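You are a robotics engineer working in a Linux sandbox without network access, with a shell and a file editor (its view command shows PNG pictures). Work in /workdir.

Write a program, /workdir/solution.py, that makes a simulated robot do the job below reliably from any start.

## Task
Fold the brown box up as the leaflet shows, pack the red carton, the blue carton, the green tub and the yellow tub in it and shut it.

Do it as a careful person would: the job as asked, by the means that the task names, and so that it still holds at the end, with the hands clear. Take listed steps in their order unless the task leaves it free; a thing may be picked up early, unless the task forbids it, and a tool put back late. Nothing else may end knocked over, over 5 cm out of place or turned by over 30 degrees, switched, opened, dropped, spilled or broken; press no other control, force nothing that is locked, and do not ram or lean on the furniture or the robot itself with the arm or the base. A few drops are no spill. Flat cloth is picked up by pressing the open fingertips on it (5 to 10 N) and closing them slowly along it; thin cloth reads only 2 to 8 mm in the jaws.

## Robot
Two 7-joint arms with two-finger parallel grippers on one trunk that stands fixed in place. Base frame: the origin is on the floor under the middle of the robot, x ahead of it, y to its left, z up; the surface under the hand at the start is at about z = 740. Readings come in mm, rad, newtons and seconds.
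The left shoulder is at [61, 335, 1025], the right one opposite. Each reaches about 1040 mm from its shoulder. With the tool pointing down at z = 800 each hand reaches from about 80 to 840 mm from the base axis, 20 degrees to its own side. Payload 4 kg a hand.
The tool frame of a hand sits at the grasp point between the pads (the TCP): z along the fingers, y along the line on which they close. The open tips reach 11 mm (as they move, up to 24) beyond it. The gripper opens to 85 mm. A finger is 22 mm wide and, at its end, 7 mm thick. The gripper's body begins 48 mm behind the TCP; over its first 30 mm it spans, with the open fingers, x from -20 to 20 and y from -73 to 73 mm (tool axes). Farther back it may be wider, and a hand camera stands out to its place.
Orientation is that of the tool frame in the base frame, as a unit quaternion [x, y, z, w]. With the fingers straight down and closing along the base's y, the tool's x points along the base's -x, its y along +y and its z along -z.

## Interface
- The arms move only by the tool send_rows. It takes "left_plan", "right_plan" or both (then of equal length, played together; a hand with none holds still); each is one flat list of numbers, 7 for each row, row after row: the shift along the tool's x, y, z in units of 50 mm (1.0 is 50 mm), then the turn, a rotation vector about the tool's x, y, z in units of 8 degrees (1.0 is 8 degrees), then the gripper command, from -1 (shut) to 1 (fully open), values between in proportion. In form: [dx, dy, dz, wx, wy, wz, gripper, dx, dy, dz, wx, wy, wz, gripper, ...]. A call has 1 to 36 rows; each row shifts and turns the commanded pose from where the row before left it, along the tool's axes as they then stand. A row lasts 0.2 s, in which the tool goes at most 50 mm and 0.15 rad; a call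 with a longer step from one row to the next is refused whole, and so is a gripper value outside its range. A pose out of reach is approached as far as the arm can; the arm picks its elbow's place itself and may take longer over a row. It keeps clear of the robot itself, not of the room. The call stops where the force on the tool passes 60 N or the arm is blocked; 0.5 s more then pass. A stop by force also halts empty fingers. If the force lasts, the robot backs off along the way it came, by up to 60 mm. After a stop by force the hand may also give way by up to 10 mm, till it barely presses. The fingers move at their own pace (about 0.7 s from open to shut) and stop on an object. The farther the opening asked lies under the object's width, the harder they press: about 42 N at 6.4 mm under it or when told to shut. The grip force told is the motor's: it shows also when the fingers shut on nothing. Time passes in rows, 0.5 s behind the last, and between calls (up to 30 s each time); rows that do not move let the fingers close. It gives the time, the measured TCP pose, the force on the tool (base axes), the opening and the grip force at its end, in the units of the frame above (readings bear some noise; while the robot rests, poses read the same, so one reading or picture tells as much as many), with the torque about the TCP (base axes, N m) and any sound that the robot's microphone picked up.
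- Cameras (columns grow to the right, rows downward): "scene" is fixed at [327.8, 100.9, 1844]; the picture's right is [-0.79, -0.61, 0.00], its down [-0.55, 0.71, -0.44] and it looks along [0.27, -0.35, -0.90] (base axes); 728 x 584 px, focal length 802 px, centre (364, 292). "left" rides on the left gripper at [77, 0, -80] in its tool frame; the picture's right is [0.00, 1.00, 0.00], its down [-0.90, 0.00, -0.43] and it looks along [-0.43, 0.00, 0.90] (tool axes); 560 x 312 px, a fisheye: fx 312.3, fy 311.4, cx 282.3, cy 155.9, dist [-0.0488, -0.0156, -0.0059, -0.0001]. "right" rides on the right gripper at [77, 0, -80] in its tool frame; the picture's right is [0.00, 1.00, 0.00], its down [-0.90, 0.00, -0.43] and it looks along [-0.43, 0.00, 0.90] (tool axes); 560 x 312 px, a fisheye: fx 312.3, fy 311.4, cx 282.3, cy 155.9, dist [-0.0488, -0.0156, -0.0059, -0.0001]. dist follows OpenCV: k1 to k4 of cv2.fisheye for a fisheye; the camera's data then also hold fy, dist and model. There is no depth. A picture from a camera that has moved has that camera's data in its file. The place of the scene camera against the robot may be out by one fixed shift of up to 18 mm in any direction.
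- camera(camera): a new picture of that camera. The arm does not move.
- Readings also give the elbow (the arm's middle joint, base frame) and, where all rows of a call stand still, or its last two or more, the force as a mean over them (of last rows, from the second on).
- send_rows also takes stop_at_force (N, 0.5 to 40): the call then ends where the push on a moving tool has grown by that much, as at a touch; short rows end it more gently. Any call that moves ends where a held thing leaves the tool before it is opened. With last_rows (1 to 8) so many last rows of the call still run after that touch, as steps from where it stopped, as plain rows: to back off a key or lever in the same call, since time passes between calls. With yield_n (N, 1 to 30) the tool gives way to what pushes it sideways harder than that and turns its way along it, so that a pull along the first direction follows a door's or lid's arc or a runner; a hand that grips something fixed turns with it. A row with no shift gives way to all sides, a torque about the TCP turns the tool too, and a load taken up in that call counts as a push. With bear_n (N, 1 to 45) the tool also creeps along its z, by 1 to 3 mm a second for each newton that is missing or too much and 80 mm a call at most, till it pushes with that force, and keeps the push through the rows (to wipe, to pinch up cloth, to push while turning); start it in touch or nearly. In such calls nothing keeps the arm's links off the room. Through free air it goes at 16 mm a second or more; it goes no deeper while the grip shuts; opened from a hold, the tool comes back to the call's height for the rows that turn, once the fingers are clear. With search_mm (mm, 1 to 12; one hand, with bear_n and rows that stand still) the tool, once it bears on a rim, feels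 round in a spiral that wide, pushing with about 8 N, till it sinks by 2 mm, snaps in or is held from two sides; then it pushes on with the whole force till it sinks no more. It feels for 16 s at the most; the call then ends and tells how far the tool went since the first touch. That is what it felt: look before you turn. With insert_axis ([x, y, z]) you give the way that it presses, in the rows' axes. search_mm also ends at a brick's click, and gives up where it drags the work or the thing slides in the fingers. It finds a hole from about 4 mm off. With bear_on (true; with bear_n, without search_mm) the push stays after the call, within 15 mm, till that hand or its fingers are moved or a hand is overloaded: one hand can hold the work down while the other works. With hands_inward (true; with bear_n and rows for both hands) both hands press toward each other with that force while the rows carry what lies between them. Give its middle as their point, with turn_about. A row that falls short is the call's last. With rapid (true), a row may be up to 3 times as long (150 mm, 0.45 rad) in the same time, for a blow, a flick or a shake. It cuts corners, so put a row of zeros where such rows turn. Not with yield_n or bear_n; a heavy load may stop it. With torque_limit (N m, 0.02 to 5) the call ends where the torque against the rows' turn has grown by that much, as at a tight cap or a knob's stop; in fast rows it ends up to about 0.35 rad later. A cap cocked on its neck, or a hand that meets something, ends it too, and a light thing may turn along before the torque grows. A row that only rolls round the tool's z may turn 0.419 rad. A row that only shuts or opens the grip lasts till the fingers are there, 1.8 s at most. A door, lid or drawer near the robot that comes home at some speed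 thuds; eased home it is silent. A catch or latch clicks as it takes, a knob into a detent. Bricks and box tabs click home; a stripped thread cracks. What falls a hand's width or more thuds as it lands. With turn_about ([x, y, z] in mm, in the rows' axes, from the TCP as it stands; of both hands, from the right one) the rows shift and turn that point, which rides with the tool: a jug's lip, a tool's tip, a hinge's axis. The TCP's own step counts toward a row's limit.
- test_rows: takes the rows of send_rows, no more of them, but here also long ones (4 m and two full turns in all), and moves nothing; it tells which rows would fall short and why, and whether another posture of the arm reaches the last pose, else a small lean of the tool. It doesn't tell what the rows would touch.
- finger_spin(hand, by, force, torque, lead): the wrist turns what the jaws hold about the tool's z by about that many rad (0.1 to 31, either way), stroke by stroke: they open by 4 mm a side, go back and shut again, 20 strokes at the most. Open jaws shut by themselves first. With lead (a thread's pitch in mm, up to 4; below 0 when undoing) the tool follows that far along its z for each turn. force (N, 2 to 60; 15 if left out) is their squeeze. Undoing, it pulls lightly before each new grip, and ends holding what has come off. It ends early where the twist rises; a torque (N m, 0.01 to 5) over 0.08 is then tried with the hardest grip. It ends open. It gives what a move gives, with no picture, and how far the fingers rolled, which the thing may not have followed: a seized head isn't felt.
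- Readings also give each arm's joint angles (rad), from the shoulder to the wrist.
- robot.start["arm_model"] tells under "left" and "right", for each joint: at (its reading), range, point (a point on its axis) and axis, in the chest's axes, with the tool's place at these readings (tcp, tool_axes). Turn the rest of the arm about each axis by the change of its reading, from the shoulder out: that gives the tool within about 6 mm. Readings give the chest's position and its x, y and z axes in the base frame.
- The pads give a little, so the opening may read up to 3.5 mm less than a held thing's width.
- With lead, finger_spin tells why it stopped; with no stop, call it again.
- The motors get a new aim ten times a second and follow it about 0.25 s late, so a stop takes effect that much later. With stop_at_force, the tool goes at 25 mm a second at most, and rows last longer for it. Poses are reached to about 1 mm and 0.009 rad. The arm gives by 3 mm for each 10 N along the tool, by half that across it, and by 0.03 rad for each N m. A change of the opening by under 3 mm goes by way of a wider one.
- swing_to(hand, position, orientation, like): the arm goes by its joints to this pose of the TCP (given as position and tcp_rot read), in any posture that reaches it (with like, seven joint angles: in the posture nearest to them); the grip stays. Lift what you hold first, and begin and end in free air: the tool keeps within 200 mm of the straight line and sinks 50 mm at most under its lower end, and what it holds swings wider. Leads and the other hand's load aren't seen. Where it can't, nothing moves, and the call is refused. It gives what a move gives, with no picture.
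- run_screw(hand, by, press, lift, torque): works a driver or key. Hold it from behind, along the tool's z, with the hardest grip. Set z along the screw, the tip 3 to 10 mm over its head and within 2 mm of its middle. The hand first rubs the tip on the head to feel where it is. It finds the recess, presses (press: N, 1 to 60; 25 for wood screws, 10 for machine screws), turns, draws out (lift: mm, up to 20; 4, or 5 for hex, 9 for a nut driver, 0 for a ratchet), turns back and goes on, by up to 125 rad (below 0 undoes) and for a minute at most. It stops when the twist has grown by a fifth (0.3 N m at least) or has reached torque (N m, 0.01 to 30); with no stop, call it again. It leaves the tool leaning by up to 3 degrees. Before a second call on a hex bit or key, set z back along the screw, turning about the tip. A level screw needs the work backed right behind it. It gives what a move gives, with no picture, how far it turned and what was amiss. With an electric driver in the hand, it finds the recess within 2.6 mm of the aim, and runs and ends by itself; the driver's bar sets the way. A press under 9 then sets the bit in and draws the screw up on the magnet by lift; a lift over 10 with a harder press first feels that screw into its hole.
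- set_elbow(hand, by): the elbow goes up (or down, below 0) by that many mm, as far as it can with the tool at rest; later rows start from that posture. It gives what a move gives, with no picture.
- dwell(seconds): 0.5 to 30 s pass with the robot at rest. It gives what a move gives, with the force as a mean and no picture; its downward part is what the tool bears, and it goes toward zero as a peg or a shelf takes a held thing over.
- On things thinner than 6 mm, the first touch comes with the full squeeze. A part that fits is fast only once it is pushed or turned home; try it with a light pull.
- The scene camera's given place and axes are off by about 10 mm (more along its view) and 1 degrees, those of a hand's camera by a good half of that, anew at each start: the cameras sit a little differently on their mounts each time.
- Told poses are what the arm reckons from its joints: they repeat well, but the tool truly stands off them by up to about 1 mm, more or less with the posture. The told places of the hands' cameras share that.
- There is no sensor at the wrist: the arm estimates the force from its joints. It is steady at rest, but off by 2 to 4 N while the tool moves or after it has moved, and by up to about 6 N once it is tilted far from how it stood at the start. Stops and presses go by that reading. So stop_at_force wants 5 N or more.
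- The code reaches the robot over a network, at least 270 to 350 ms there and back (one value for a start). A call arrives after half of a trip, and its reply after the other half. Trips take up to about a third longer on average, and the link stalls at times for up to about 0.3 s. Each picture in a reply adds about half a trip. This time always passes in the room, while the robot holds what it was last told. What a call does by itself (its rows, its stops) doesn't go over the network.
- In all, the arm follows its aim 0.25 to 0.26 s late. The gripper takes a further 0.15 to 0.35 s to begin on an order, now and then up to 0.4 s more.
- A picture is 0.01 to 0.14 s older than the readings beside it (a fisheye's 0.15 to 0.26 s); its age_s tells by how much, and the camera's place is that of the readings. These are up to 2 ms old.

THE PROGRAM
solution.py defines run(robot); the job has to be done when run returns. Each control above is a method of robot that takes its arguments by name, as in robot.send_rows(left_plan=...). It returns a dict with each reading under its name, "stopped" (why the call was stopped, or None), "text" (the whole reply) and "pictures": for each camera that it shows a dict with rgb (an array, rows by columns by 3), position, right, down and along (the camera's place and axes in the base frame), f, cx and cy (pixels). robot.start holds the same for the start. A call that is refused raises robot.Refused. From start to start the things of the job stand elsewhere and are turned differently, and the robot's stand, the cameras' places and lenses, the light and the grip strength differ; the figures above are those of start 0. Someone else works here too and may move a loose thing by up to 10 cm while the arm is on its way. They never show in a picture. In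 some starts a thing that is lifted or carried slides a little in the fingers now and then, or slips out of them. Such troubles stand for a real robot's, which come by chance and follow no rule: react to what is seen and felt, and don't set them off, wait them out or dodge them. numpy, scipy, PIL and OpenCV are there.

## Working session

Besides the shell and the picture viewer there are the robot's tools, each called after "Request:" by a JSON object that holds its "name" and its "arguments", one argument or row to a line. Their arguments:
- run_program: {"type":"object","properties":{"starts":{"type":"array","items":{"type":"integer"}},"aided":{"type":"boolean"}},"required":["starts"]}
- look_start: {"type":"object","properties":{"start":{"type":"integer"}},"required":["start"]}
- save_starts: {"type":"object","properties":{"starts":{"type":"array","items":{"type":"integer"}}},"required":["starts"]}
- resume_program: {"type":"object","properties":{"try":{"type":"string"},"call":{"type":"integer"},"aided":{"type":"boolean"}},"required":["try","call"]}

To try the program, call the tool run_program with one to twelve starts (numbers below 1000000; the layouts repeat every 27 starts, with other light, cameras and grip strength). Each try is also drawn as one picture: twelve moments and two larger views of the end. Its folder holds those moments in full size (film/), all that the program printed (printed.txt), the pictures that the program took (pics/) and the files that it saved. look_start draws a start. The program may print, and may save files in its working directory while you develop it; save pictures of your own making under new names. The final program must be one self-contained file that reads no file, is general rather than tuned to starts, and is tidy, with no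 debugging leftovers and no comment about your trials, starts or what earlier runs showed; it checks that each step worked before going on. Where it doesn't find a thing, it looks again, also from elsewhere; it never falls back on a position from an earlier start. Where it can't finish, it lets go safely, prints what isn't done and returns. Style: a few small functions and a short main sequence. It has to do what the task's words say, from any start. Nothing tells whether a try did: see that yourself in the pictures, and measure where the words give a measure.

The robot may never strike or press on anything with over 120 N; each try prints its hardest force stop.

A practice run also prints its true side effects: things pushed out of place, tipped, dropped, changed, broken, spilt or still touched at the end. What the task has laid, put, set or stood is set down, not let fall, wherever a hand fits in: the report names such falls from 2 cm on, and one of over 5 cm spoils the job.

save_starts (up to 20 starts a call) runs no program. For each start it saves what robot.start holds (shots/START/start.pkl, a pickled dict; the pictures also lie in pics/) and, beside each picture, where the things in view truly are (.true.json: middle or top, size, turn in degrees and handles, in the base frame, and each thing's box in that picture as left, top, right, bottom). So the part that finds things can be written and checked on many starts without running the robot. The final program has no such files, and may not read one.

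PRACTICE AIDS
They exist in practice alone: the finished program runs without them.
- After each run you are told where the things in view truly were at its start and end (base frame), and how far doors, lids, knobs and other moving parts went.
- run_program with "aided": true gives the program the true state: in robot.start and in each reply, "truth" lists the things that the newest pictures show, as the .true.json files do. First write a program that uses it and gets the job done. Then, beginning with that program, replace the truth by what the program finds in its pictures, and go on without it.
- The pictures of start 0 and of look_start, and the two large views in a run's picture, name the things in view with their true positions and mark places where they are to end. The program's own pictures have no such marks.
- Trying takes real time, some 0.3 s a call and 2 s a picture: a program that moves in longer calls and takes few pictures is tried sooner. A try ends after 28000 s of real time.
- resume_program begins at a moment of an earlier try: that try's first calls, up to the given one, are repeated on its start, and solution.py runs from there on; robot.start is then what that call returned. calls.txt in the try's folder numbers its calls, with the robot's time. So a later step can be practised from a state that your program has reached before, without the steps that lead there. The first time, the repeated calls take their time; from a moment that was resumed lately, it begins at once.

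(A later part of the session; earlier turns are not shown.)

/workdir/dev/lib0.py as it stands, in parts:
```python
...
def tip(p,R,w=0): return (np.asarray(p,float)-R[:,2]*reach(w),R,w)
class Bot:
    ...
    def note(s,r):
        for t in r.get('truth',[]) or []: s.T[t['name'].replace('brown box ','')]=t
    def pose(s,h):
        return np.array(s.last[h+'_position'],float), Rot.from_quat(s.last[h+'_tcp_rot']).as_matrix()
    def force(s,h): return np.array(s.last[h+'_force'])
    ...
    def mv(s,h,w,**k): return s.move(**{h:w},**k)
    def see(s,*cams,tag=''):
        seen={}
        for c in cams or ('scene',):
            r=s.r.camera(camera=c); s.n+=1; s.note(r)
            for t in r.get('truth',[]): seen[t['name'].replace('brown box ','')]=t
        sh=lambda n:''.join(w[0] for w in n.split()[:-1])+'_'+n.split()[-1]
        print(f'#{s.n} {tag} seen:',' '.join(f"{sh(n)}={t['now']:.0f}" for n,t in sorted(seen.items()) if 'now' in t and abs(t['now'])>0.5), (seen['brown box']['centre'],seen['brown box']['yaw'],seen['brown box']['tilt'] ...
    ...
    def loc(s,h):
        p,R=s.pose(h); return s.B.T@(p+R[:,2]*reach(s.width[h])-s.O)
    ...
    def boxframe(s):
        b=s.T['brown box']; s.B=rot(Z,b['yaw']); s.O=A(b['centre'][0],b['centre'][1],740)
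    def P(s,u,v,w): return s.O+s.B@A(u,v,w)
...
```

Request:
{"name": "run_program", "arguments": {
  "starts": [0],
  "aided": true
}}

```text
start 0: the program ran to its end; ended at 174 s after 67 calls; force stops 0; side effects: ox box is still touched; picture: runs/012_start0/film.png
truly, at the start (base frame, mm): brown box middle [587.0, -235.0, 741.0], turned -82.0 degrees; red carton middle [726.0, 82.0, 756.0], turned -54.0 degrees; brown box inside top [589.0, -235.0, 743.0], turned -82.0 degrees; blue carton middle [640.0, -41.0, 756.0], turned 77.0 degrees; green tub middle [454.0, -489.0, 756.0], turned 27.0 degrees; yellow tub middle [631.0, -500.0, 756.0], turned 78.0 degrees; brown box right front ear middle [499.0, -368.0, 741.0], turned to -0.0 degrees (shut 90.0, open 0.0); brown box right side middle [605.0, -353.0, 741.0], turned to 0.0 degrees (shut 90.0, open 0.0); pivot pin middle [707.0, 462.0, 749.0], turned -90.0 degrees; brown box front wall middle [484.0, -250.0, 741.0], turned to -0.0 degrees (shut 90.0, open 0.0); brown box wall top middle [458.0, -254.0, 741.0], turned to -0.0 degrees (shut 90.0, open 0.0); brown box inner wall middle [433.0, -258.0, 741.0], turned to 0.0 degrees (shut 90.0, open 0.0); ball knob middle [715.0, 392.0, 754.0], turned -90.0 degrees; brown box right back ear middle [707.0, -337.0, 741.0], turned to 0.0 degrees (shut 90.0, open 0.0); red lever middle [775.0, 517.0, 756.0], turned -93.0 degrees; brown box back wall middle [690.0, -220.0, 741.0], turned to -0.0 degrees (shut 90.0, open 0.0)
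truly, at the end (base frame, mm): brown box middle [523.0, -192.0, 741.0], turned -85.0 degrees; red carton middle [660.0, -641.0, 756.0], turned -90.0 degrees; brown box inside top [525.0, -192.0, 743.0], turned -85.0 degrees; blue carton middle [532.0, -621.0, 756.0], turned 0.0 degrees; green tub middle [454.0, -489.0, 756.0], turned 27.0 degrees; yellow tub middle [631.0, -500.0, 756.0], turned 78.0 degrees; brown box left side middle [512.0, -73.0, 741.0], turned to 0.1 degrees (shut 90.0, open 0.0); brown box right front ear middle [428.0, -320.0, 742.0], turned to 0.0 degrees (shut 90.0, open 0.0); brown box front wall middle [419.0, -202.0, 742.0], turned to 0.1 degrees (shut 90.0, open 0.0); brown box back wall middle [627.0, -182.0, 741.0], turned to 0.1 degrees (shut 90.0, open 0.0); brown box left back ear middle [615.0, -64.0, 742.0], turned to 0.4 degrees (shut 90.0, open 0.0); brown box left front ear middle [406.0, -83.0, 742.0], turned to 0.1 degrees (shut 90.0, open 0.0); brown box wall top middle [393.0, -204.0, 742.0], turned to 0.0 degrees (shut 90.0, open 0.0); brown box right side middle [534.0, -311.0, 742.0], turned to 0.1 degrees (shut 90.0, open 0.0); brown box inner wall middle [368.0, -206.0, 742.0], turned to 0.0 degrees (shut 90.0, open 0.0); brown box right back ear middle [637.0, -301.0, 742.0], turned to 0.3 degrees (shut 90.0, open 0.0)
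truly, parts that move: brown box right front ear turns from 90 (shut) to 0 (open) degrees: -0 at the start, -0 to -0 on the way, 0 at the end; brown box right side turns from 90 (shut) to 0 (open) degrees: 0 at the start, 0 to 0.1 on the way, 0.1 at the end; brown box front wall turns from 90 (shut) to 0 (open) degrees: -0 at the start, -0 to 0.1 on the way, 0.1 at the end; brown box wall top turns from 90 (shut) to 0 (open) degrees: -0 at the start, -0 to -0 on the way, 0 at the end; brown box inner wall turns from 90 (shut) to 0 (open) degrees: 0 at the start, 0 to 0 on the way, 0 at the end; brown box right back ear turns from 90 (shut) to 0 (open) degrees: 0 at the start, 0 to 0.3 on the way, 0.3 at the end; brown box back wall turns from 90 (shut) to 0 (open) degrees: -0 at the start, -0 to 0.1 on the way, 0.1 at the end; brown box left front ear turns from 90 (shut) to 0 (open) degrees: -0 at the start, -0 to 0.1 on the way, 0.1 at the end
#4  seen:  ([587.0, -235.0, 741.0], -82.0, 0)
#6  seen:  ([587.0, -235.0, 741.0], -82.0, 0)
#7 t=18.4 grip | r e[-0.7  0.2  0.7] 0d w50 Fr[0 2 0] 
41.7 0
#10  seen:  ([587.0, -235.0, 741.0], -82.0, 0)
#12  seen:  ([587.0, -235.0, 741.0], -82.0, 0)
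#13 t=37.2 grip | r e[ 0.6 -0.2  0.6] 0d w70 Fr[0 1 2] 
41.9 15
#15  seen:  ([587.0, -235.0, 741.0], -82.0, 0)
#19 t=60.7 drag | l e[ 2.7 -2.8  6. ] 1d w0 Fl[ 4 -3  8] | r e[ 5.1 -1.4  6. ] 1d w0 Fr[ 3 -3 10] 
#23  seen:  ([520.0, -190.0, 742.0], -85.0, 0)
#29 t=79.2 bite Fl[-4  5 24] | r e[ 0.2  0.1 -0.2] 0d w0 Fr[-1  1  0] 
#30 t=82.5 over Fl[-4  4 24] | r e[-0.  -0.  -0.1] 0d w0 Fr[0 1 0] 
#31  seen:  ([521.0, -191.0, 741.0], -85.0, 0)
#33  seen:  ([521.0, -191.0, 741.0], -85.0, 0)
#38  seen:  ([521.0, -191.0, 741.0], -85.0, 0)
#41 t=104.2 bite | l e[ 0.2  0.5 -0.9] 0d w0 Fl[1 0 1] Fr[-6 -1 24] 
#42 t=107.5 over | l e[ 0.3 -0.1 -0.5] 0d w0 Fl[-1 -2  1] Fr[-5 -1 24] 
#43  seen:  ([521.0, -191.0, 741.0], -85.0, 0)
#45  seen:  ([521.0, -191.0, 741.0], -85.0, 0)
#46 t=120.4 ear | l e[ 0.4 -0.1 -0.9] 0d w19 Fl[ 1 -1  1] Fr[-4 -1 26] 
#47  seen:  ([522.0, -191.0, 741.0], -85.0, 0)
#49  seen:  ([522.0, -191.0, 741.0], -85.0, 0)
#50 t=132.3 ear | l e[-1.3 -0.7 -1.2] 0d w19 Fl[1 0 2] Fr[-4 -1 25] 
#51  seen:  ([522.0, -191.0, 741.0], -85.0, 0)
#53  seen:  ([522.0, -191.0, 741.0], -85.0, 0)
#58  seen:  ([522.0, -191.0, 741.0], -85.0, 0)
#59 t=158.2 ear Fl[-5  5 26] | r e[ 0.1 -0.9  0.4] 0d w18 Fr[-1  1  0] 
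#60  seen:  ([522.0, -191.0, 741.0], -85.0, 0)
#62  seen:  ([523.0, -192.0, 741.0], -85.0, 0)
#63 t=169.4 ear Fl[-5  4 24] | r e[-0.   0.1  0. ] 0d w20 Fr[0 2 0] 
#64  seen:  ([523.0, -192.0, 741.0], -85.0, 0)
#66  seen:  ([523.0, -192.0, 741.0], -85.0, 0)
#67  seen:  ([523.0, -192.0, 741.0], -85.0, 0)
```

```bash
cd /workdir; d=$(ls -d runs/* | tail -1); head -n 14 $d/printed.txt | cut -c1-260
```

```text
#4  seen:  ([587.0, -235.0, 741.0], -82.0, 0)
#6  seen:  ([587.0, -235.0, 741.0], -82.0, 0)
#7 t=18.4 grip | r e[-0.7  0.2  0.7] 0d w50 Fr[0 2 0] 
41.7 0
#10  seen:  ([587.0, -235.0, 741.0], -82.0, 0)
#12  seen:  ([587.0, -235.0, 741.0], -82.0, 0)
#13 t=37.2 grip | r e[ 0.6 -0.2  0.6] 0d w70 Fr[0 1 2] 
41.9 15
#15  seen:  ([587.0, -235.0, 741.0], -82.0, 0)
#19 t=60.7 drag | l e[ 2.7 -2.8  6. ] 1d w0 Fl[ 4 -3  8] | r e[ 5.1 -1.4  6. ] 1d w0 Fr[ 3 -3 10] 
#23  seen:  ([520.0, -190.0, 742.0], -85.0, 0)
#29 t=79.2 bite Fl[-4  5 24] | r e[ 0.2  0.1 -0.2] 0d w0 Fr[-1  1  0] 
#30 t=82.5 over Fl[-4  4 24] | r e[-0.  -0.  -0.1] 0d w0 Fr[0 1 0] 
#31  seen:  ([521.0, -191.0, 741.0], -85.0, 0)
```

```bash
cd /workdir; ls; ls dev runs v | head -120; cat dev/lib0.py
```

```text
dev
pics
runs
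shots
solution.py
start0
v
dev:
e1.py
e2.py
e3.py
e4.py
e5.py
e6.py
geo.py
kin.py
lib0.py
ops.py

runs:
003_start0
004_start0
005_start0
006_start0
007_start0
008_start0
009_start0
010_start0
011_start0
012_start0

v:
a.png
all0.png
all1.png
all2.png
b.png
blank.png
blank_raw.png
s0.png
import numpy as np, cv2, time, pickle
from scipy.spatial.transform import Rotation as Rot
np.set_printoptions(precision=1, suppress=True, linewidth=160)
HANDS=('left','right')
def A(*v): return np.array(v, float)
def unit(v): v=np.asarray(v,float); return v/np.linalg.norm(v)
def frame(z, y):
    z=unit(z); y=unit(np.asarray(y,float)-z*np.dot(y,z)); return np.column_stack([np.cross(y,z),y,z])
def framex(z,x): return frame(z,np.cross(z,x))
def rot(axis, deg): return Rot.from_rotvec(unit(axis)*np.radians(deg)).as_matrix()
X,Y,Z=np.eye(3)
def sind(a): return np.sin(np.radians(a))
def cosd(a): return np.cos(np.radians(a))
def reach(w): return float(np.interp(w,[0,10,20,40,60,72,85],[23.6,23.9,23.7,21.9,18.4,15,10.3]))
def tip(p,R,w=0): return (np.asarray(p,float)-R[:,2]*reach(w),R,w)
class Bot:
    def __init__(s, robot, n0=0):
        s.r=robot; s.last=robot.start; s.T={}; s.quiet=False
        s.width={h: 85. if robot.start[h+'_grip_width']>80 else (0. if robot.start[h+'_grip_width']<5 else robot.start[h+'_grip_width']) for h in HANDS}
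        s.note(robot.start); s.n=n0; s.cmd={h:s.pose(h) for h in HANDS}
    def note(s,r):
        for t in r.get('truth',[]) or []: s.T[t['name'].replace('brown box ','')]=t
    def pose(s,h):
        return np.array(s.last[h+'_position'],float), Rot.from_quat(s.last[h+'_tcp_rot']).as_matrix()
    def force(s,h): return np.array(s.last[h+'_force'])
    def plan(s,ways,step=40,ang=0.13):
        cur={h:s.cmd[h]+(s.width[h],) for h in ways}; rows={h:[] for h in ways}
        for k in range(max(len(w) for w in ways.values())):
            seg={}; n=1
            for h,w in ways.items():
                p0,R0,g0=cur[h]; p1,R1,g1=w[min(k,len(w)-1)][:3]
                st=w[k][3] if k<len(w) and len(w[k])>3 else step
                rv=Rot.from_matrix(R0.T@R1).as_rotvec(); seg[h]=(p0,R0,np.asarray(p1,float)-p0,rv,g1); cur[h]=(np.asarray(p1,float),R1,g1)
                n=int(max(n,np.ceil(np.linalg.norm(p1-p0)/st-1e-6),np.ceil(np.linalg.norm(rv)/ang)))
            for h,(p0,R0,d,rv,g) in seg.items():
                for i in range(n):
                    Ri=R0@Rot.from_rotvec(rv*i/n).as_matrix()
                    rows[h].append([*(Ri.T@d/n/50),*(np.degrees(rv/n)/8),g/42.5-1])
        return rows
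    def move(s,left=None,right=None,step=40,ang=0.13,tag='',loaded=False,**k):
        ways={h:(w if isinstance(w,list) else [w]) for h,w in (('left',left),('right',right)) if w is not None}
        if not loaded: s.sync(*ways)
        rows=s.plan(ways,step,ang); n=len(next(iter(rows.values())))
        for i in range(0,n,36):
            s.last=s.r.send_rows(**{h+'_plan':[float(x) for r in rows[h][i:i+36] for x in r] for h in rows},**k); s.n+=1
            if s.last['stopped'] or 'out of reach' in s.last['text']: break
        odd=s.last['stopped'] or 'out of reach' in s.last['text'] or 'bear_n' in k
        for h,w in ways.items():
            s.width[h]=w[-1][2]; s.cmd[h]=s.pose(h) if odd else (np.asarray(w[-1][0],float),w[-1][1])
        msg=f'#{s.n} t={s.last["time_s"]} {tag}'
        for h in HANDS:
            if h in ways:
                p,R=s.pose(h); msg+=f' | {h[0]} e{p-ways[h][-1][0]} {np.degrees(Rot.from_matrix(R.T@ways[h][-1][1]).magnitude()):.0f}d w{s.last[h+"_grip_width"]:.0f}'
            if h in ways or np.linalg.norm(s.force(h))>5: msg+=f' F{h[0]}{np.round(s.force(h)).astype(int)}'
        extra=[l for l in s.last['text'].split('\n') if not l.startswith(('time_s','left_','right_','chest','truth','right joints','left joints'))]
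        extra=' '.join(extra).replace("the force on the tool changed by as much as was asked; the commanded pose now lies on the row's line, as far along as the tool got",'touch').replace('approached as far as the arm can','')[:220]
        if not s.quiet or tag or (extra and 'touch' not in extra): print(msg,extra)
        return s.last
    def mv(s,h,w,**k): return s.move(**{h:w},**k)
    def see(s,*cams,tag=''):
        seen={}
        for c in cams or ('scene',):
            r=s.r.camera(camera=c); s.n+=1; s.note(r)
            for t in r.get('truth',[]): seen[t['name'].replace('brown box ','')]=t
        sh=lambda n:''.join(w[0] for w in n.split()[:-1])+'_'+n.split()[-1]
        print(f'#{s.n} {tag} seen:',' '.join(f"{sh(n)}={t['now']:.0f}" for n,t in sorted(seen.items()) if 'now' in t and abs(t['now'])>0.5), (seen['brown box']['centre'],seen['brown box']['yaw'],seen['brown box']['tilt']) if 'brown box' in seen else '')
    def sync(s,*hs):
        for h in hs or HANDS: s.cmd[h]=s.pose(h)
    def loc(s,h):
        p,R=s.pose(h); return s.B.T@(p+R[:,2]*reach(s.width[h])-s.O)
    def swing(s,h,p,R,like=None):
        k={} if like is None else {'like':[float(x) for x in like]}
        s.last=s.r.swing_to(hand=h,position=[float(x) for x in p],orientation=[float(x) for x in Rot.from_matrix(R).as_quat()],**k); s.n+=1
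        s.cmd[h]=(np.asarray(p,float),R)
    def home(s):
        s.swing('right',A(450,-400,1000),frame(-Z,-X),[-0.1,0.29,0,1.67,0,1.18,-1.5])
        s.swing('left',A(450,200,1000),frame(-Z,X),[0.32,0.29,0,1.67,0,1.18,-1.89])
    def press(s,h,n=20,rows=6,on=True):
        p,R=s.pose(h)
        s.last=s.r.send_rows(**{h+'_plan':[0,0,0,0,0,0,s.width[h]/42.5-1]*rows},bear_n=n,bear_on=on,insert_axis=[float(x) for x in R.T@-Z]); s.n+=1; s.sync(h)
        if not s.quiet: print(f'#{s.n} press',h,s.force(h),s.pose(h)[0]-p)
    def touch(s,h,depth=20,f=6):
        p,R=s.pose(h); s.mv(h,(p-depth*Z,R,s.width[h]),step=2.5,stop_at_force=f); return bool(s.last['stopped'])
    def up(s,h,dz,w=None):
        p,R=s.pose(h); return (p+dz*Z,R,s.width[h] if w is None else w)
    def boxframe(s):
        b=s.T['brown box']; s.B=rot(Z,b['yaw']); s.O=A(b['centre'][0],b['centre'][1],740)
    def P(s,u,v,w): return s.O+s.B@A(u,v,w)
    def D(s,u,v,w): return s.B@A(u,v,w)
```

```bash
cd /workdir; cat dev/ops.py; cat dev/e6.py; cat dev/geo.py; cat dev/kin.py
```

```text
SH={'left':A(60,335,1025),'right':A(60,-335,1025)}
def fits(h,p,R,lim=715): return np.linalg.norm(p-310*R[:,2]-SH[h])<lim
def carry(b,name,dest):
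    for k in range(2):
        t=b.T[name]; c=A(*t['centre'][:2],740)
        rad=unit((c-SH['right'])*[1,1,0])
        axes=[rot(Z,t['yaw']+a)@X for a in ((0,90,180,270) if 'carton' in name else ())] or [rad]
        x=max(axes,key=lambda a:a@rad+0.35*abs(a@(rot(Z,t['yaw'])@X)))
        for lean in range(0,50,5):
            R=framex(-Z*cosd(lean)+x*sind(lean),x)
            if fits('right',c+90*Z,R): break
        b.move(right=[tip(c+70*Z,R,85)]); b.see('right')
    t=b.T[name]; c=A(*t['centre'][:2],740); p=c+(32-lean*0.25)*Z
    b.move(right=[(p,R,85,12),(p,R,85),(p,R,0)],tag='grip'); print(b.last['right_finger_force'],lean)
    d=A(*dest,740)-c; R2=rot(Z,-np.degrees(np.arctan2(x[1],x[0])))@R
    b.move(right=[(p+45*Z,R,0,15),(p+45*Z+d,R2,0),(p+d+10*Z,R2,0,15),(p+d,R2,0,4),(p+d,R2,0),(p+d,R2,85),(p+d+60*Z,R2,85)])
def hand_down(h,p,out,lean=None):
    rad=unit((p-SH[h])*[1,1,0])
    for a in range(0,50,5):
        R=framex(-Z*cosd(a)+rad*sind(a),out)
        if fits(h,p+70*Z,R,705): break
    return R
def drag(b,goal,gyaw):
    b.boxframe(); turn=(gyaw-b.T['brown box']['yaw']+180)%360-180
    pts={'left':(-118,40),'right':(118,40)}
    def at(h,f):
        B=rot(Z,turn*f)@b.B; return b.O+(A(*goal,740)-b.O)*f+B@A(*pts[h],3)
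    R={h:hand_down(h,at(h,0),Y if h=='left' else -Y) for h in HANDS}
    b.move(**{h:[tip(at(h,0)+60*Z,R[h]),tip(at(h,0)+14*Z,R[h])] for h in HANDS})
    z={}
    for h in HANDS: b.touch(h); z[h]=b.pose(h)[0]-at(h,0)
    b.move(**{h:[(at(h,0)+z[h]-6*Z,R[h],0,3)]*2+[(at(h,f)+z[h]-6*Z,rot(Z,turn*f)@R[h],0,8) for f in (0.25,.5,.75,1,1)] for h in HANDS},tag='drag')
    b.move(**{h:[(b.pose(h)[0],b.pose(h)[1],0,4),b.up(h,80)] for h in HANDS},loaded=True)
def hold(b,h,u,v,lean=20,n=25):
    s=1 if h=='right' else -1
    R=framex(b.D(-s*sind(lean),0,-cosd(lean)),b.D(s,0,0))
    b.mv(h,[tip(b.P(u,v,75),R),tip(b.P(u,v,16),R)]); b.touch(h); b.press(h,n)
def leave(b,h):
    s=1 if h=='right' else -1
    R=framex(-Z,b.D(s,0,0))
    b.mv(h,[b.up(h,4)+(2,),b.up(h,70),tip(b.P(s*190,0,100),R)])
def side(b,s,pre=6):
    h='right' if s>0 else 'left'; P=lambda u,v,w:b.P(s*u,v,w)
    R=framex(-Z,b.D(s,0,0))
    b.mv(h,[tip(P(158,0,70),R),tip(P(158,0,8),R)]); b.touch(h); z0=b.loc(h)[2]
    arc=lambda a,d=0:tip(P(96.5+11+45*cosd(a)-pre*cosd(a),0,z0+45*sind(a)-d),R)
    b.mv(h,[arc(0)+(3,)]*4+[arc(8)+(1.5,),arc(16)+(2,),arc(25,0.5)+(3,),arc(35,1)+(4,),arc(50,3)+(4,)],tag='bite')
    def corner(a,r=33): return tip(P(96.5+11+r*cosd(a)+1.5*sind(a),0,1.5+r*sind(a)-1.5*cosd(a)),R)
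    b.mv(h,[tip(P(122,0,32),R)]+[corner(a) for a in range(90,151,10)]+[corner(150)]*2,step=8,loaded=True,tag='over'); b.see(h)
    b.mv(h,[corner(a) for a in (130,110,90)]+[tip(P(135,0,33),R),tip(P(140,0,75),R)],step=12,loaded=True); b.see(h)
def ear(b,s,e,gap=19):
    h='right' if s>0 else 'left'; W=60
    R=framex(-Z,b.D(0,1,0))
    def at(u,v,w,g=W): return (b.P(s*u,e*v,w+reach(W)),R,g)
    def arc(a,r=38):
        return at(101-r*sind(a)+(7 if a<90 else 0)+W/2,78+r*cosd(a)+11,16)
    b.mv(h,[at(116+7+W/2,124,70),at(116+7+W/2,124,16)+(20,)]+[arc(a)+(8,) for a in (0,25,50,75,95)]+[at(91,55,16)+(8,),at(91,55,16),at(91,55,16,gap),at(91,55,16,gap)],tag='ear'); b.see(h)
    b.mv(h,[at(91,55,16),at(91,80,16)+(10,),at(91,95,30)+(10,),at(95,100,70)+(20,)]); b.see(h)
def run(robot):
    b=Bot(robot); b.boxframe(); b.quiet=True
    b.home()
    carry(b,'blue carton',(530,-620)); carry(b,'red carton',(660,-640))
    b.see('scene')
    drag(b,(490,-170),-90); b.see('scene','right','left')
    b.boxframe()
    hold(b,'left',-45,0); side(b,1)
    leave(b,'left'); hold(b,'right',45,0); b.see('left'); b.boxframe(); side(b,-1)
    ear(b,-1,-1); ear(b,-1,1)
    leave(b,'right'); hold(b,'left',-45,0); b.see('right'); b.boxframe()
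    ear(b,1,1); ear(b,1,-1)
    b.see('scene')
import json,pickle,numpy as np,cv2,glob
def truth(s):
    T={}
    for c in ['scene','left','right']:
        for t in json.load(open(f'/workdir/shots/{s}/pics/000_{c}.true.json'))['things']: T[t['name']]=t
    return T
def project(cam,P):
    d=np.asarray(P,float)-np.asarray(cam['position'])
    x,y,z=d@np.asarray(cam['right']),d@np.asarray(cam['down']),d@np.asarray(cam['along'])
    if cam.get('model')=='fisheye':
        r=np.hypot(x,y)+1e-9; th=np.arctan2(r,z); k=cam['dist']
        td=th*(1+k[0]*th**2+k[1]*th**4+k[2]*th**6+k[3]*th**8)
        return np.stack([cam['cx']+cam['f']*td*x/r,cam['cy']+cam['fy']*td*y/r],-1)
    return np.stack([cam['cx']+cam['f']*x/z,cam['cy']+cam['f']*y/z],-1)
def loadpic(path):
    cam=json.load(open(path.replace('.png','.json'))); cam['rgb']=cv2.imread(path)[:,:,::-1].copy(); return cam
import numpy as np, pickle
from scipy.spatial.transform import Rotation as Rot
from scipy.optimize import least_squares
_s=pickle.load(open('/workdir/shots/0/start.pkl','rb')); AM=_s['arm_model']; CH=np.array([0,0,1024.7])
def fk(h,q):
    m=AM[h]; R=np.eye(3); t=np.zeros(3); pts=[]
    for i in range(7):
        a=np.array(m['axis'][i]); p=np.array(m['point'][i]); pts.append(R@p+t+CH)
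        Ri=Rot.from_rotvec(a/np.linalg.norm(a)*(q[i]-m['at'][i])).as_matrix()
        t=t+R@(p-Ri@p); R=R@Ri
    return R@np.array(m['tcp'])+t+CH, R@np.array(m['tool_axes']).T, np.array(pts)
def ik(h,p,R,q0,q3=None):
    lim=np.array(AM[h]['range'])
    def f(q):
        a,B,_=fk(h,q); return np.r_[a-p,300*Rot.from_matrix(B.T@R).as_rotvec(),(0.5*(q-q0) if q3 is None else 20*(q[2]-q3))]
    r=least_squares(f,np.clip(q0,lim[:,0]+1e-3,lim[:,1]-1e-3),bounds=lim.T); return r.x,np.linalg.norm(r.fun[:6])
```

```bash
cd /workdir; ls runs/012_start0 runs/012_start0/pics; cat runs/012_start0/printed.txt | cut -c1-330; cat runs/012_start0/calls.txt | cut -c1-120
```

```text
runs/012_start0:
calls.txt
film
film.png
pics
printed.txt
solution.py

runs/012_start0/pics:
000_left.json
000_left.png
000_right.json
000_right.png
000_scene.json
000_scene.png
006_right.json
006_right.png
008_right.json
008_right.png
015_right.json
015_right.png
017_right.json
017_right.png
022_scene.json
022_scene.png
030_scene.json
030_scene.png
031_right.json
031_right.png
032_left.json
032_left.png
043_right.json
043_right.png
046_right.json
046_right.png
052_left.json
052_left.png
059_left.json
059_left.png
062_left.json
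062_left.png
065_left.json
065_left.png
067_left.json
067_left.png
070_left.json
070_left.png
072_left.json
072_left.png
078_right.json
078_right.png
081_right.json
081_right.png
083_right.json
083_right.png
086_right.json
086_right.png
088_right.json
088_right.png
089_scene.json
089_scene.png
#4  seen:  ([587.0, -235.0, 741.0], -82.0, 0)
#6  seen:  ([587.0, -235.0, 741.0], -82.0, 0)
#7 t=18.4 grip | r e[-0.7  0.2  0.7] 0d w50 Fr[0 2 0] 
41.7 0
#10  seen:  ([587.0, -235.0, 741.0], -82.0, 0)
#12  seen:  ([587.0, -235.0, 741.0], -82.0, 0)
#13 t=37.2 grip | r e[ 0.6 -0.2  0.6] 0d w70 Fr[0 1 2] 
41.9 15
#15  seen:  ([587.0, -235.0, 741.0], -82.0, 0)
#19 t=60.7 drag | l e[ 2.7 -2.8  6. ] 1d w0 Fl[ 4 -3  8] | r e[ 5.1 -1.4  6. ] 1d w0 Fr[ 3 -3 10] 
#23  seen:  ([520.0, -190.0, 742.0], -85.0, 0)
#29 t=79.2 bite Fl[-4  5 24] | r e[ 0.2  0.1 -0.2] 0d w0 Fr[-1  1  0] 
#30 t=82.5 over Fl[-4  4 24] | r e[-0.  -0.  -0.1] 0d w0 Fr[0 1 0] 
#31  seen:  ([521.0, -191.0, 741.0], -85.0, 0)
#33  seen:  ([521.0, -191.0, 741.0], -85.0, 0)
#38  seen:  ([521.0, -191.0, 741.0], -85.0, 0)
#41 t=104.2 bite | l e[ 0.2  0.5 -0.9] 0d w0 Fl[1 0 1] Fr[-6 -1 24] 
#42 t=107.5 over | l e[ 0.3 -0.1 -0.5] 0d w0 Fl[-1 -2  1] Fr[-5 -1 24] 
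#43  seen:  ([521.0, -191.0, 741.0], -85.0, 0)
#45  seen:  ([521.0, -191.0, 741.0], -85.0, 0)
#46 t=120.4 ear | l e[ 0.4 -0.1 -0.9] 0d w19 Fl[ 1 -1  1] Fr[-4 -1 26] 
#47  seen:  ([522.0, -191.0, 741.0], -85.0, 0)
#49  seen:  ([522.0, -191.0, 741.0], -85.0, 0)
#50 t=132.3 ear | l e[-1.3 -0.7 -1.2] 0d w19 Fl[1 0 2] Fr[-4 -1 25] 
#51  seen:  ([522.0, -191.0, 741.0], -85.0, 0)
#53  seen:  ([522.0, -191.0, 741.0], -85.0, 0)
#58  seen:  ([522.0, -191.0, 741.0], -85.0, 0)
#59 t=158.2 ear Fl[-5  5 26] | r e[ 0.1 -0.9  0.4] 0d w18 Fr[-1  1  0] 
#60  seen:  ([522.0, -191.0, 741.0], -85.0, 0)
#62  seen:  ([523.0, -192.0, 741.0], -85.0, 0)
#63 t=169.4 ear Fl[-5  4 24] | r e[-0.   0.1  0. ] 0d w20 Fr[0 2 0] 
#64  seen:  ([523.0, -192.0, 741.0], -85.0, 0)
#66  seen:  ([523.0, -192.0, 741.0], -85.0, 0)
#67  seen:  ([523.0, -192.0, 741.0], -85.0, 0)
1 4.2 s swing_to
2 7.3 s swing_to
3 12.9 s send_rows
4 13.2 s camera
5 14.3 s send_rows
6 14.7 s camera
7 18.4 s send_rows
8 25.6 s send_rows
9 30.9 s send_rows
10 31.3 s camera
11 33.2 s send_rows
12 33.5 s camera
13 37.2 s send_rows
14 45.6 s send_rows
15 45.9 s camera
16 50.6 s send_rows
17 53.1 s send_rows
18 55.7 s send_rows
19 60.7 s send_rows
20 62.5 s send_rows
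21 62.8 s camera
22 63.3 s camera
23 63.8 s camera
24 65.8 s send_rows
25 68.0 s send_rows
26 70.0 s send_rows
27 71.6 s send_rows
28 73.7 s send_rows
29 79.2 s send_rows
30 82.5 s send_rows
31 82.8 s camera
32 85.9 s send_rows
33 86.3 s camera
34 88.9 s send_rows
35 90.7 s send_rows
36 92.8 s send_rows
37 94.8 s send_rows
38 95.2 s camera
39 96.7 s send_rows
40 98.6 s send_rows
41 104.2 s send_rows
42 107.5 s send_rows
43 107.8 s camera
44 110.9 s send_rows
45 111.2 s camera
46 120.4 s send_rows
47 120.7 s camera
48 123.8 s send_rows
49 124.2 s camera
50 132.3 s send_rows
51 132.6 s camera
52 135.6 s send_rows
53 135.9 s camera
54 139.2 s send_rows
55 143.8 s send_rows
56 146.1 s send_rows
57 148.1 s send_rows
58 148.4 s camera
59 158.2 s send_rows
60 158.6 s camera
61 161.5 s send_rows
62 161.8 s camera
63 169.4 s send_rows
64 169.8 s camera
65 172.7 s send_rows
66 173.1 s camera
67 173.6 s camera
```

View /workdir/start0/pics/000_scene.png

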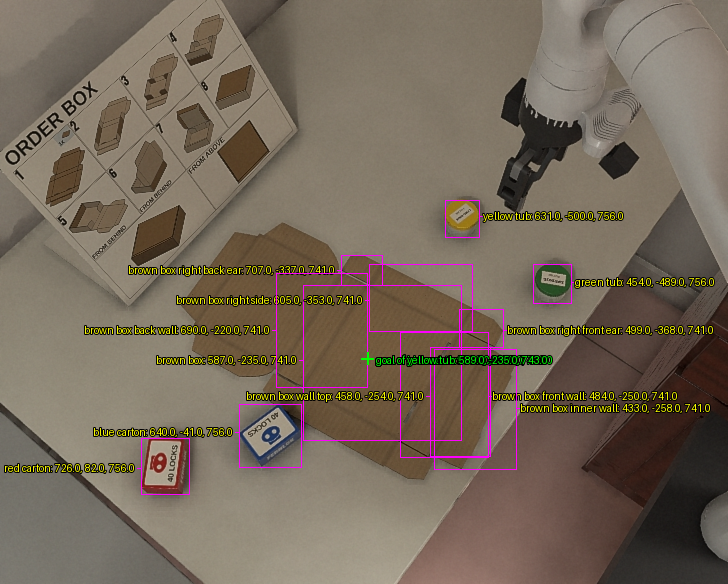

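View /workdir/v/blank.png

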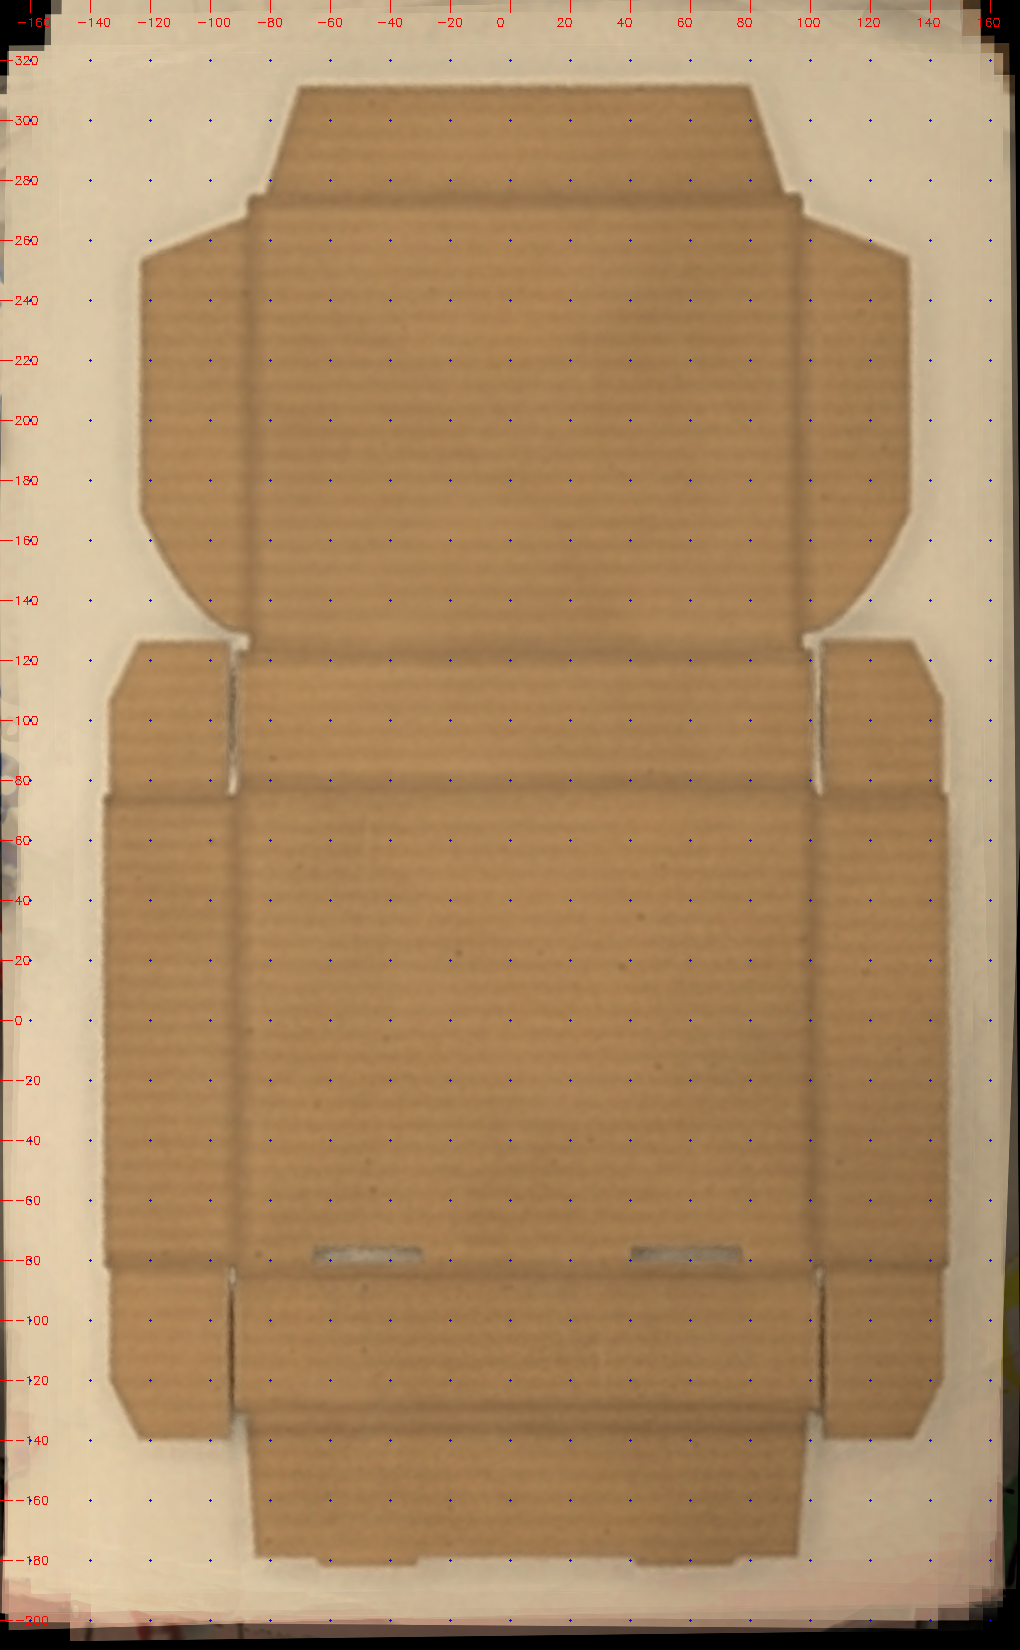

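```bash
cd /workdir/dev; cat > e7.py <<'EOF'
def ang(b,h,name):
    r=b.r.camera(camera=h); b.n+=1; b.note(r)
    for t in r['truth']:
        if t['name']=='brown box '+name: return t['now']
def run(robot):
    b=Bot(robot,28); b.quiet=True
    b.see('right','scene'); b.boxframe()
    h='right'; R=b.pose(h)[1]; print(b.loc(h), R)
    z0=b.loc(h)[2]
    def go(u,w,n=2):
        b.mv(h,[tip(b.P(u,0,z0+w),R)+(3,)]*n,loaded=True)
        print(u,w,b.loc(h)-[0,0,z0],b.B.T@b.force(h),b.B.T@b.force('left'),b.loc('left'),ang(b,h,'right side'),b.T['brown box']['centre'])
    for u in (154,152,150,148,146.5): go(u,0)
    for w in (1,2,3,4,6,8): go(146.5-w*w/90,w)
    go(160,10); go(160,0)
    for u in (152,148,144,140): go(u,0)
    for w in (1,2,3,4,6,8,12): go(140-w*w/90,w)
EOF
cat lib0.py ops.py e7.py > ../solution.py
```

```text
(no output)
```

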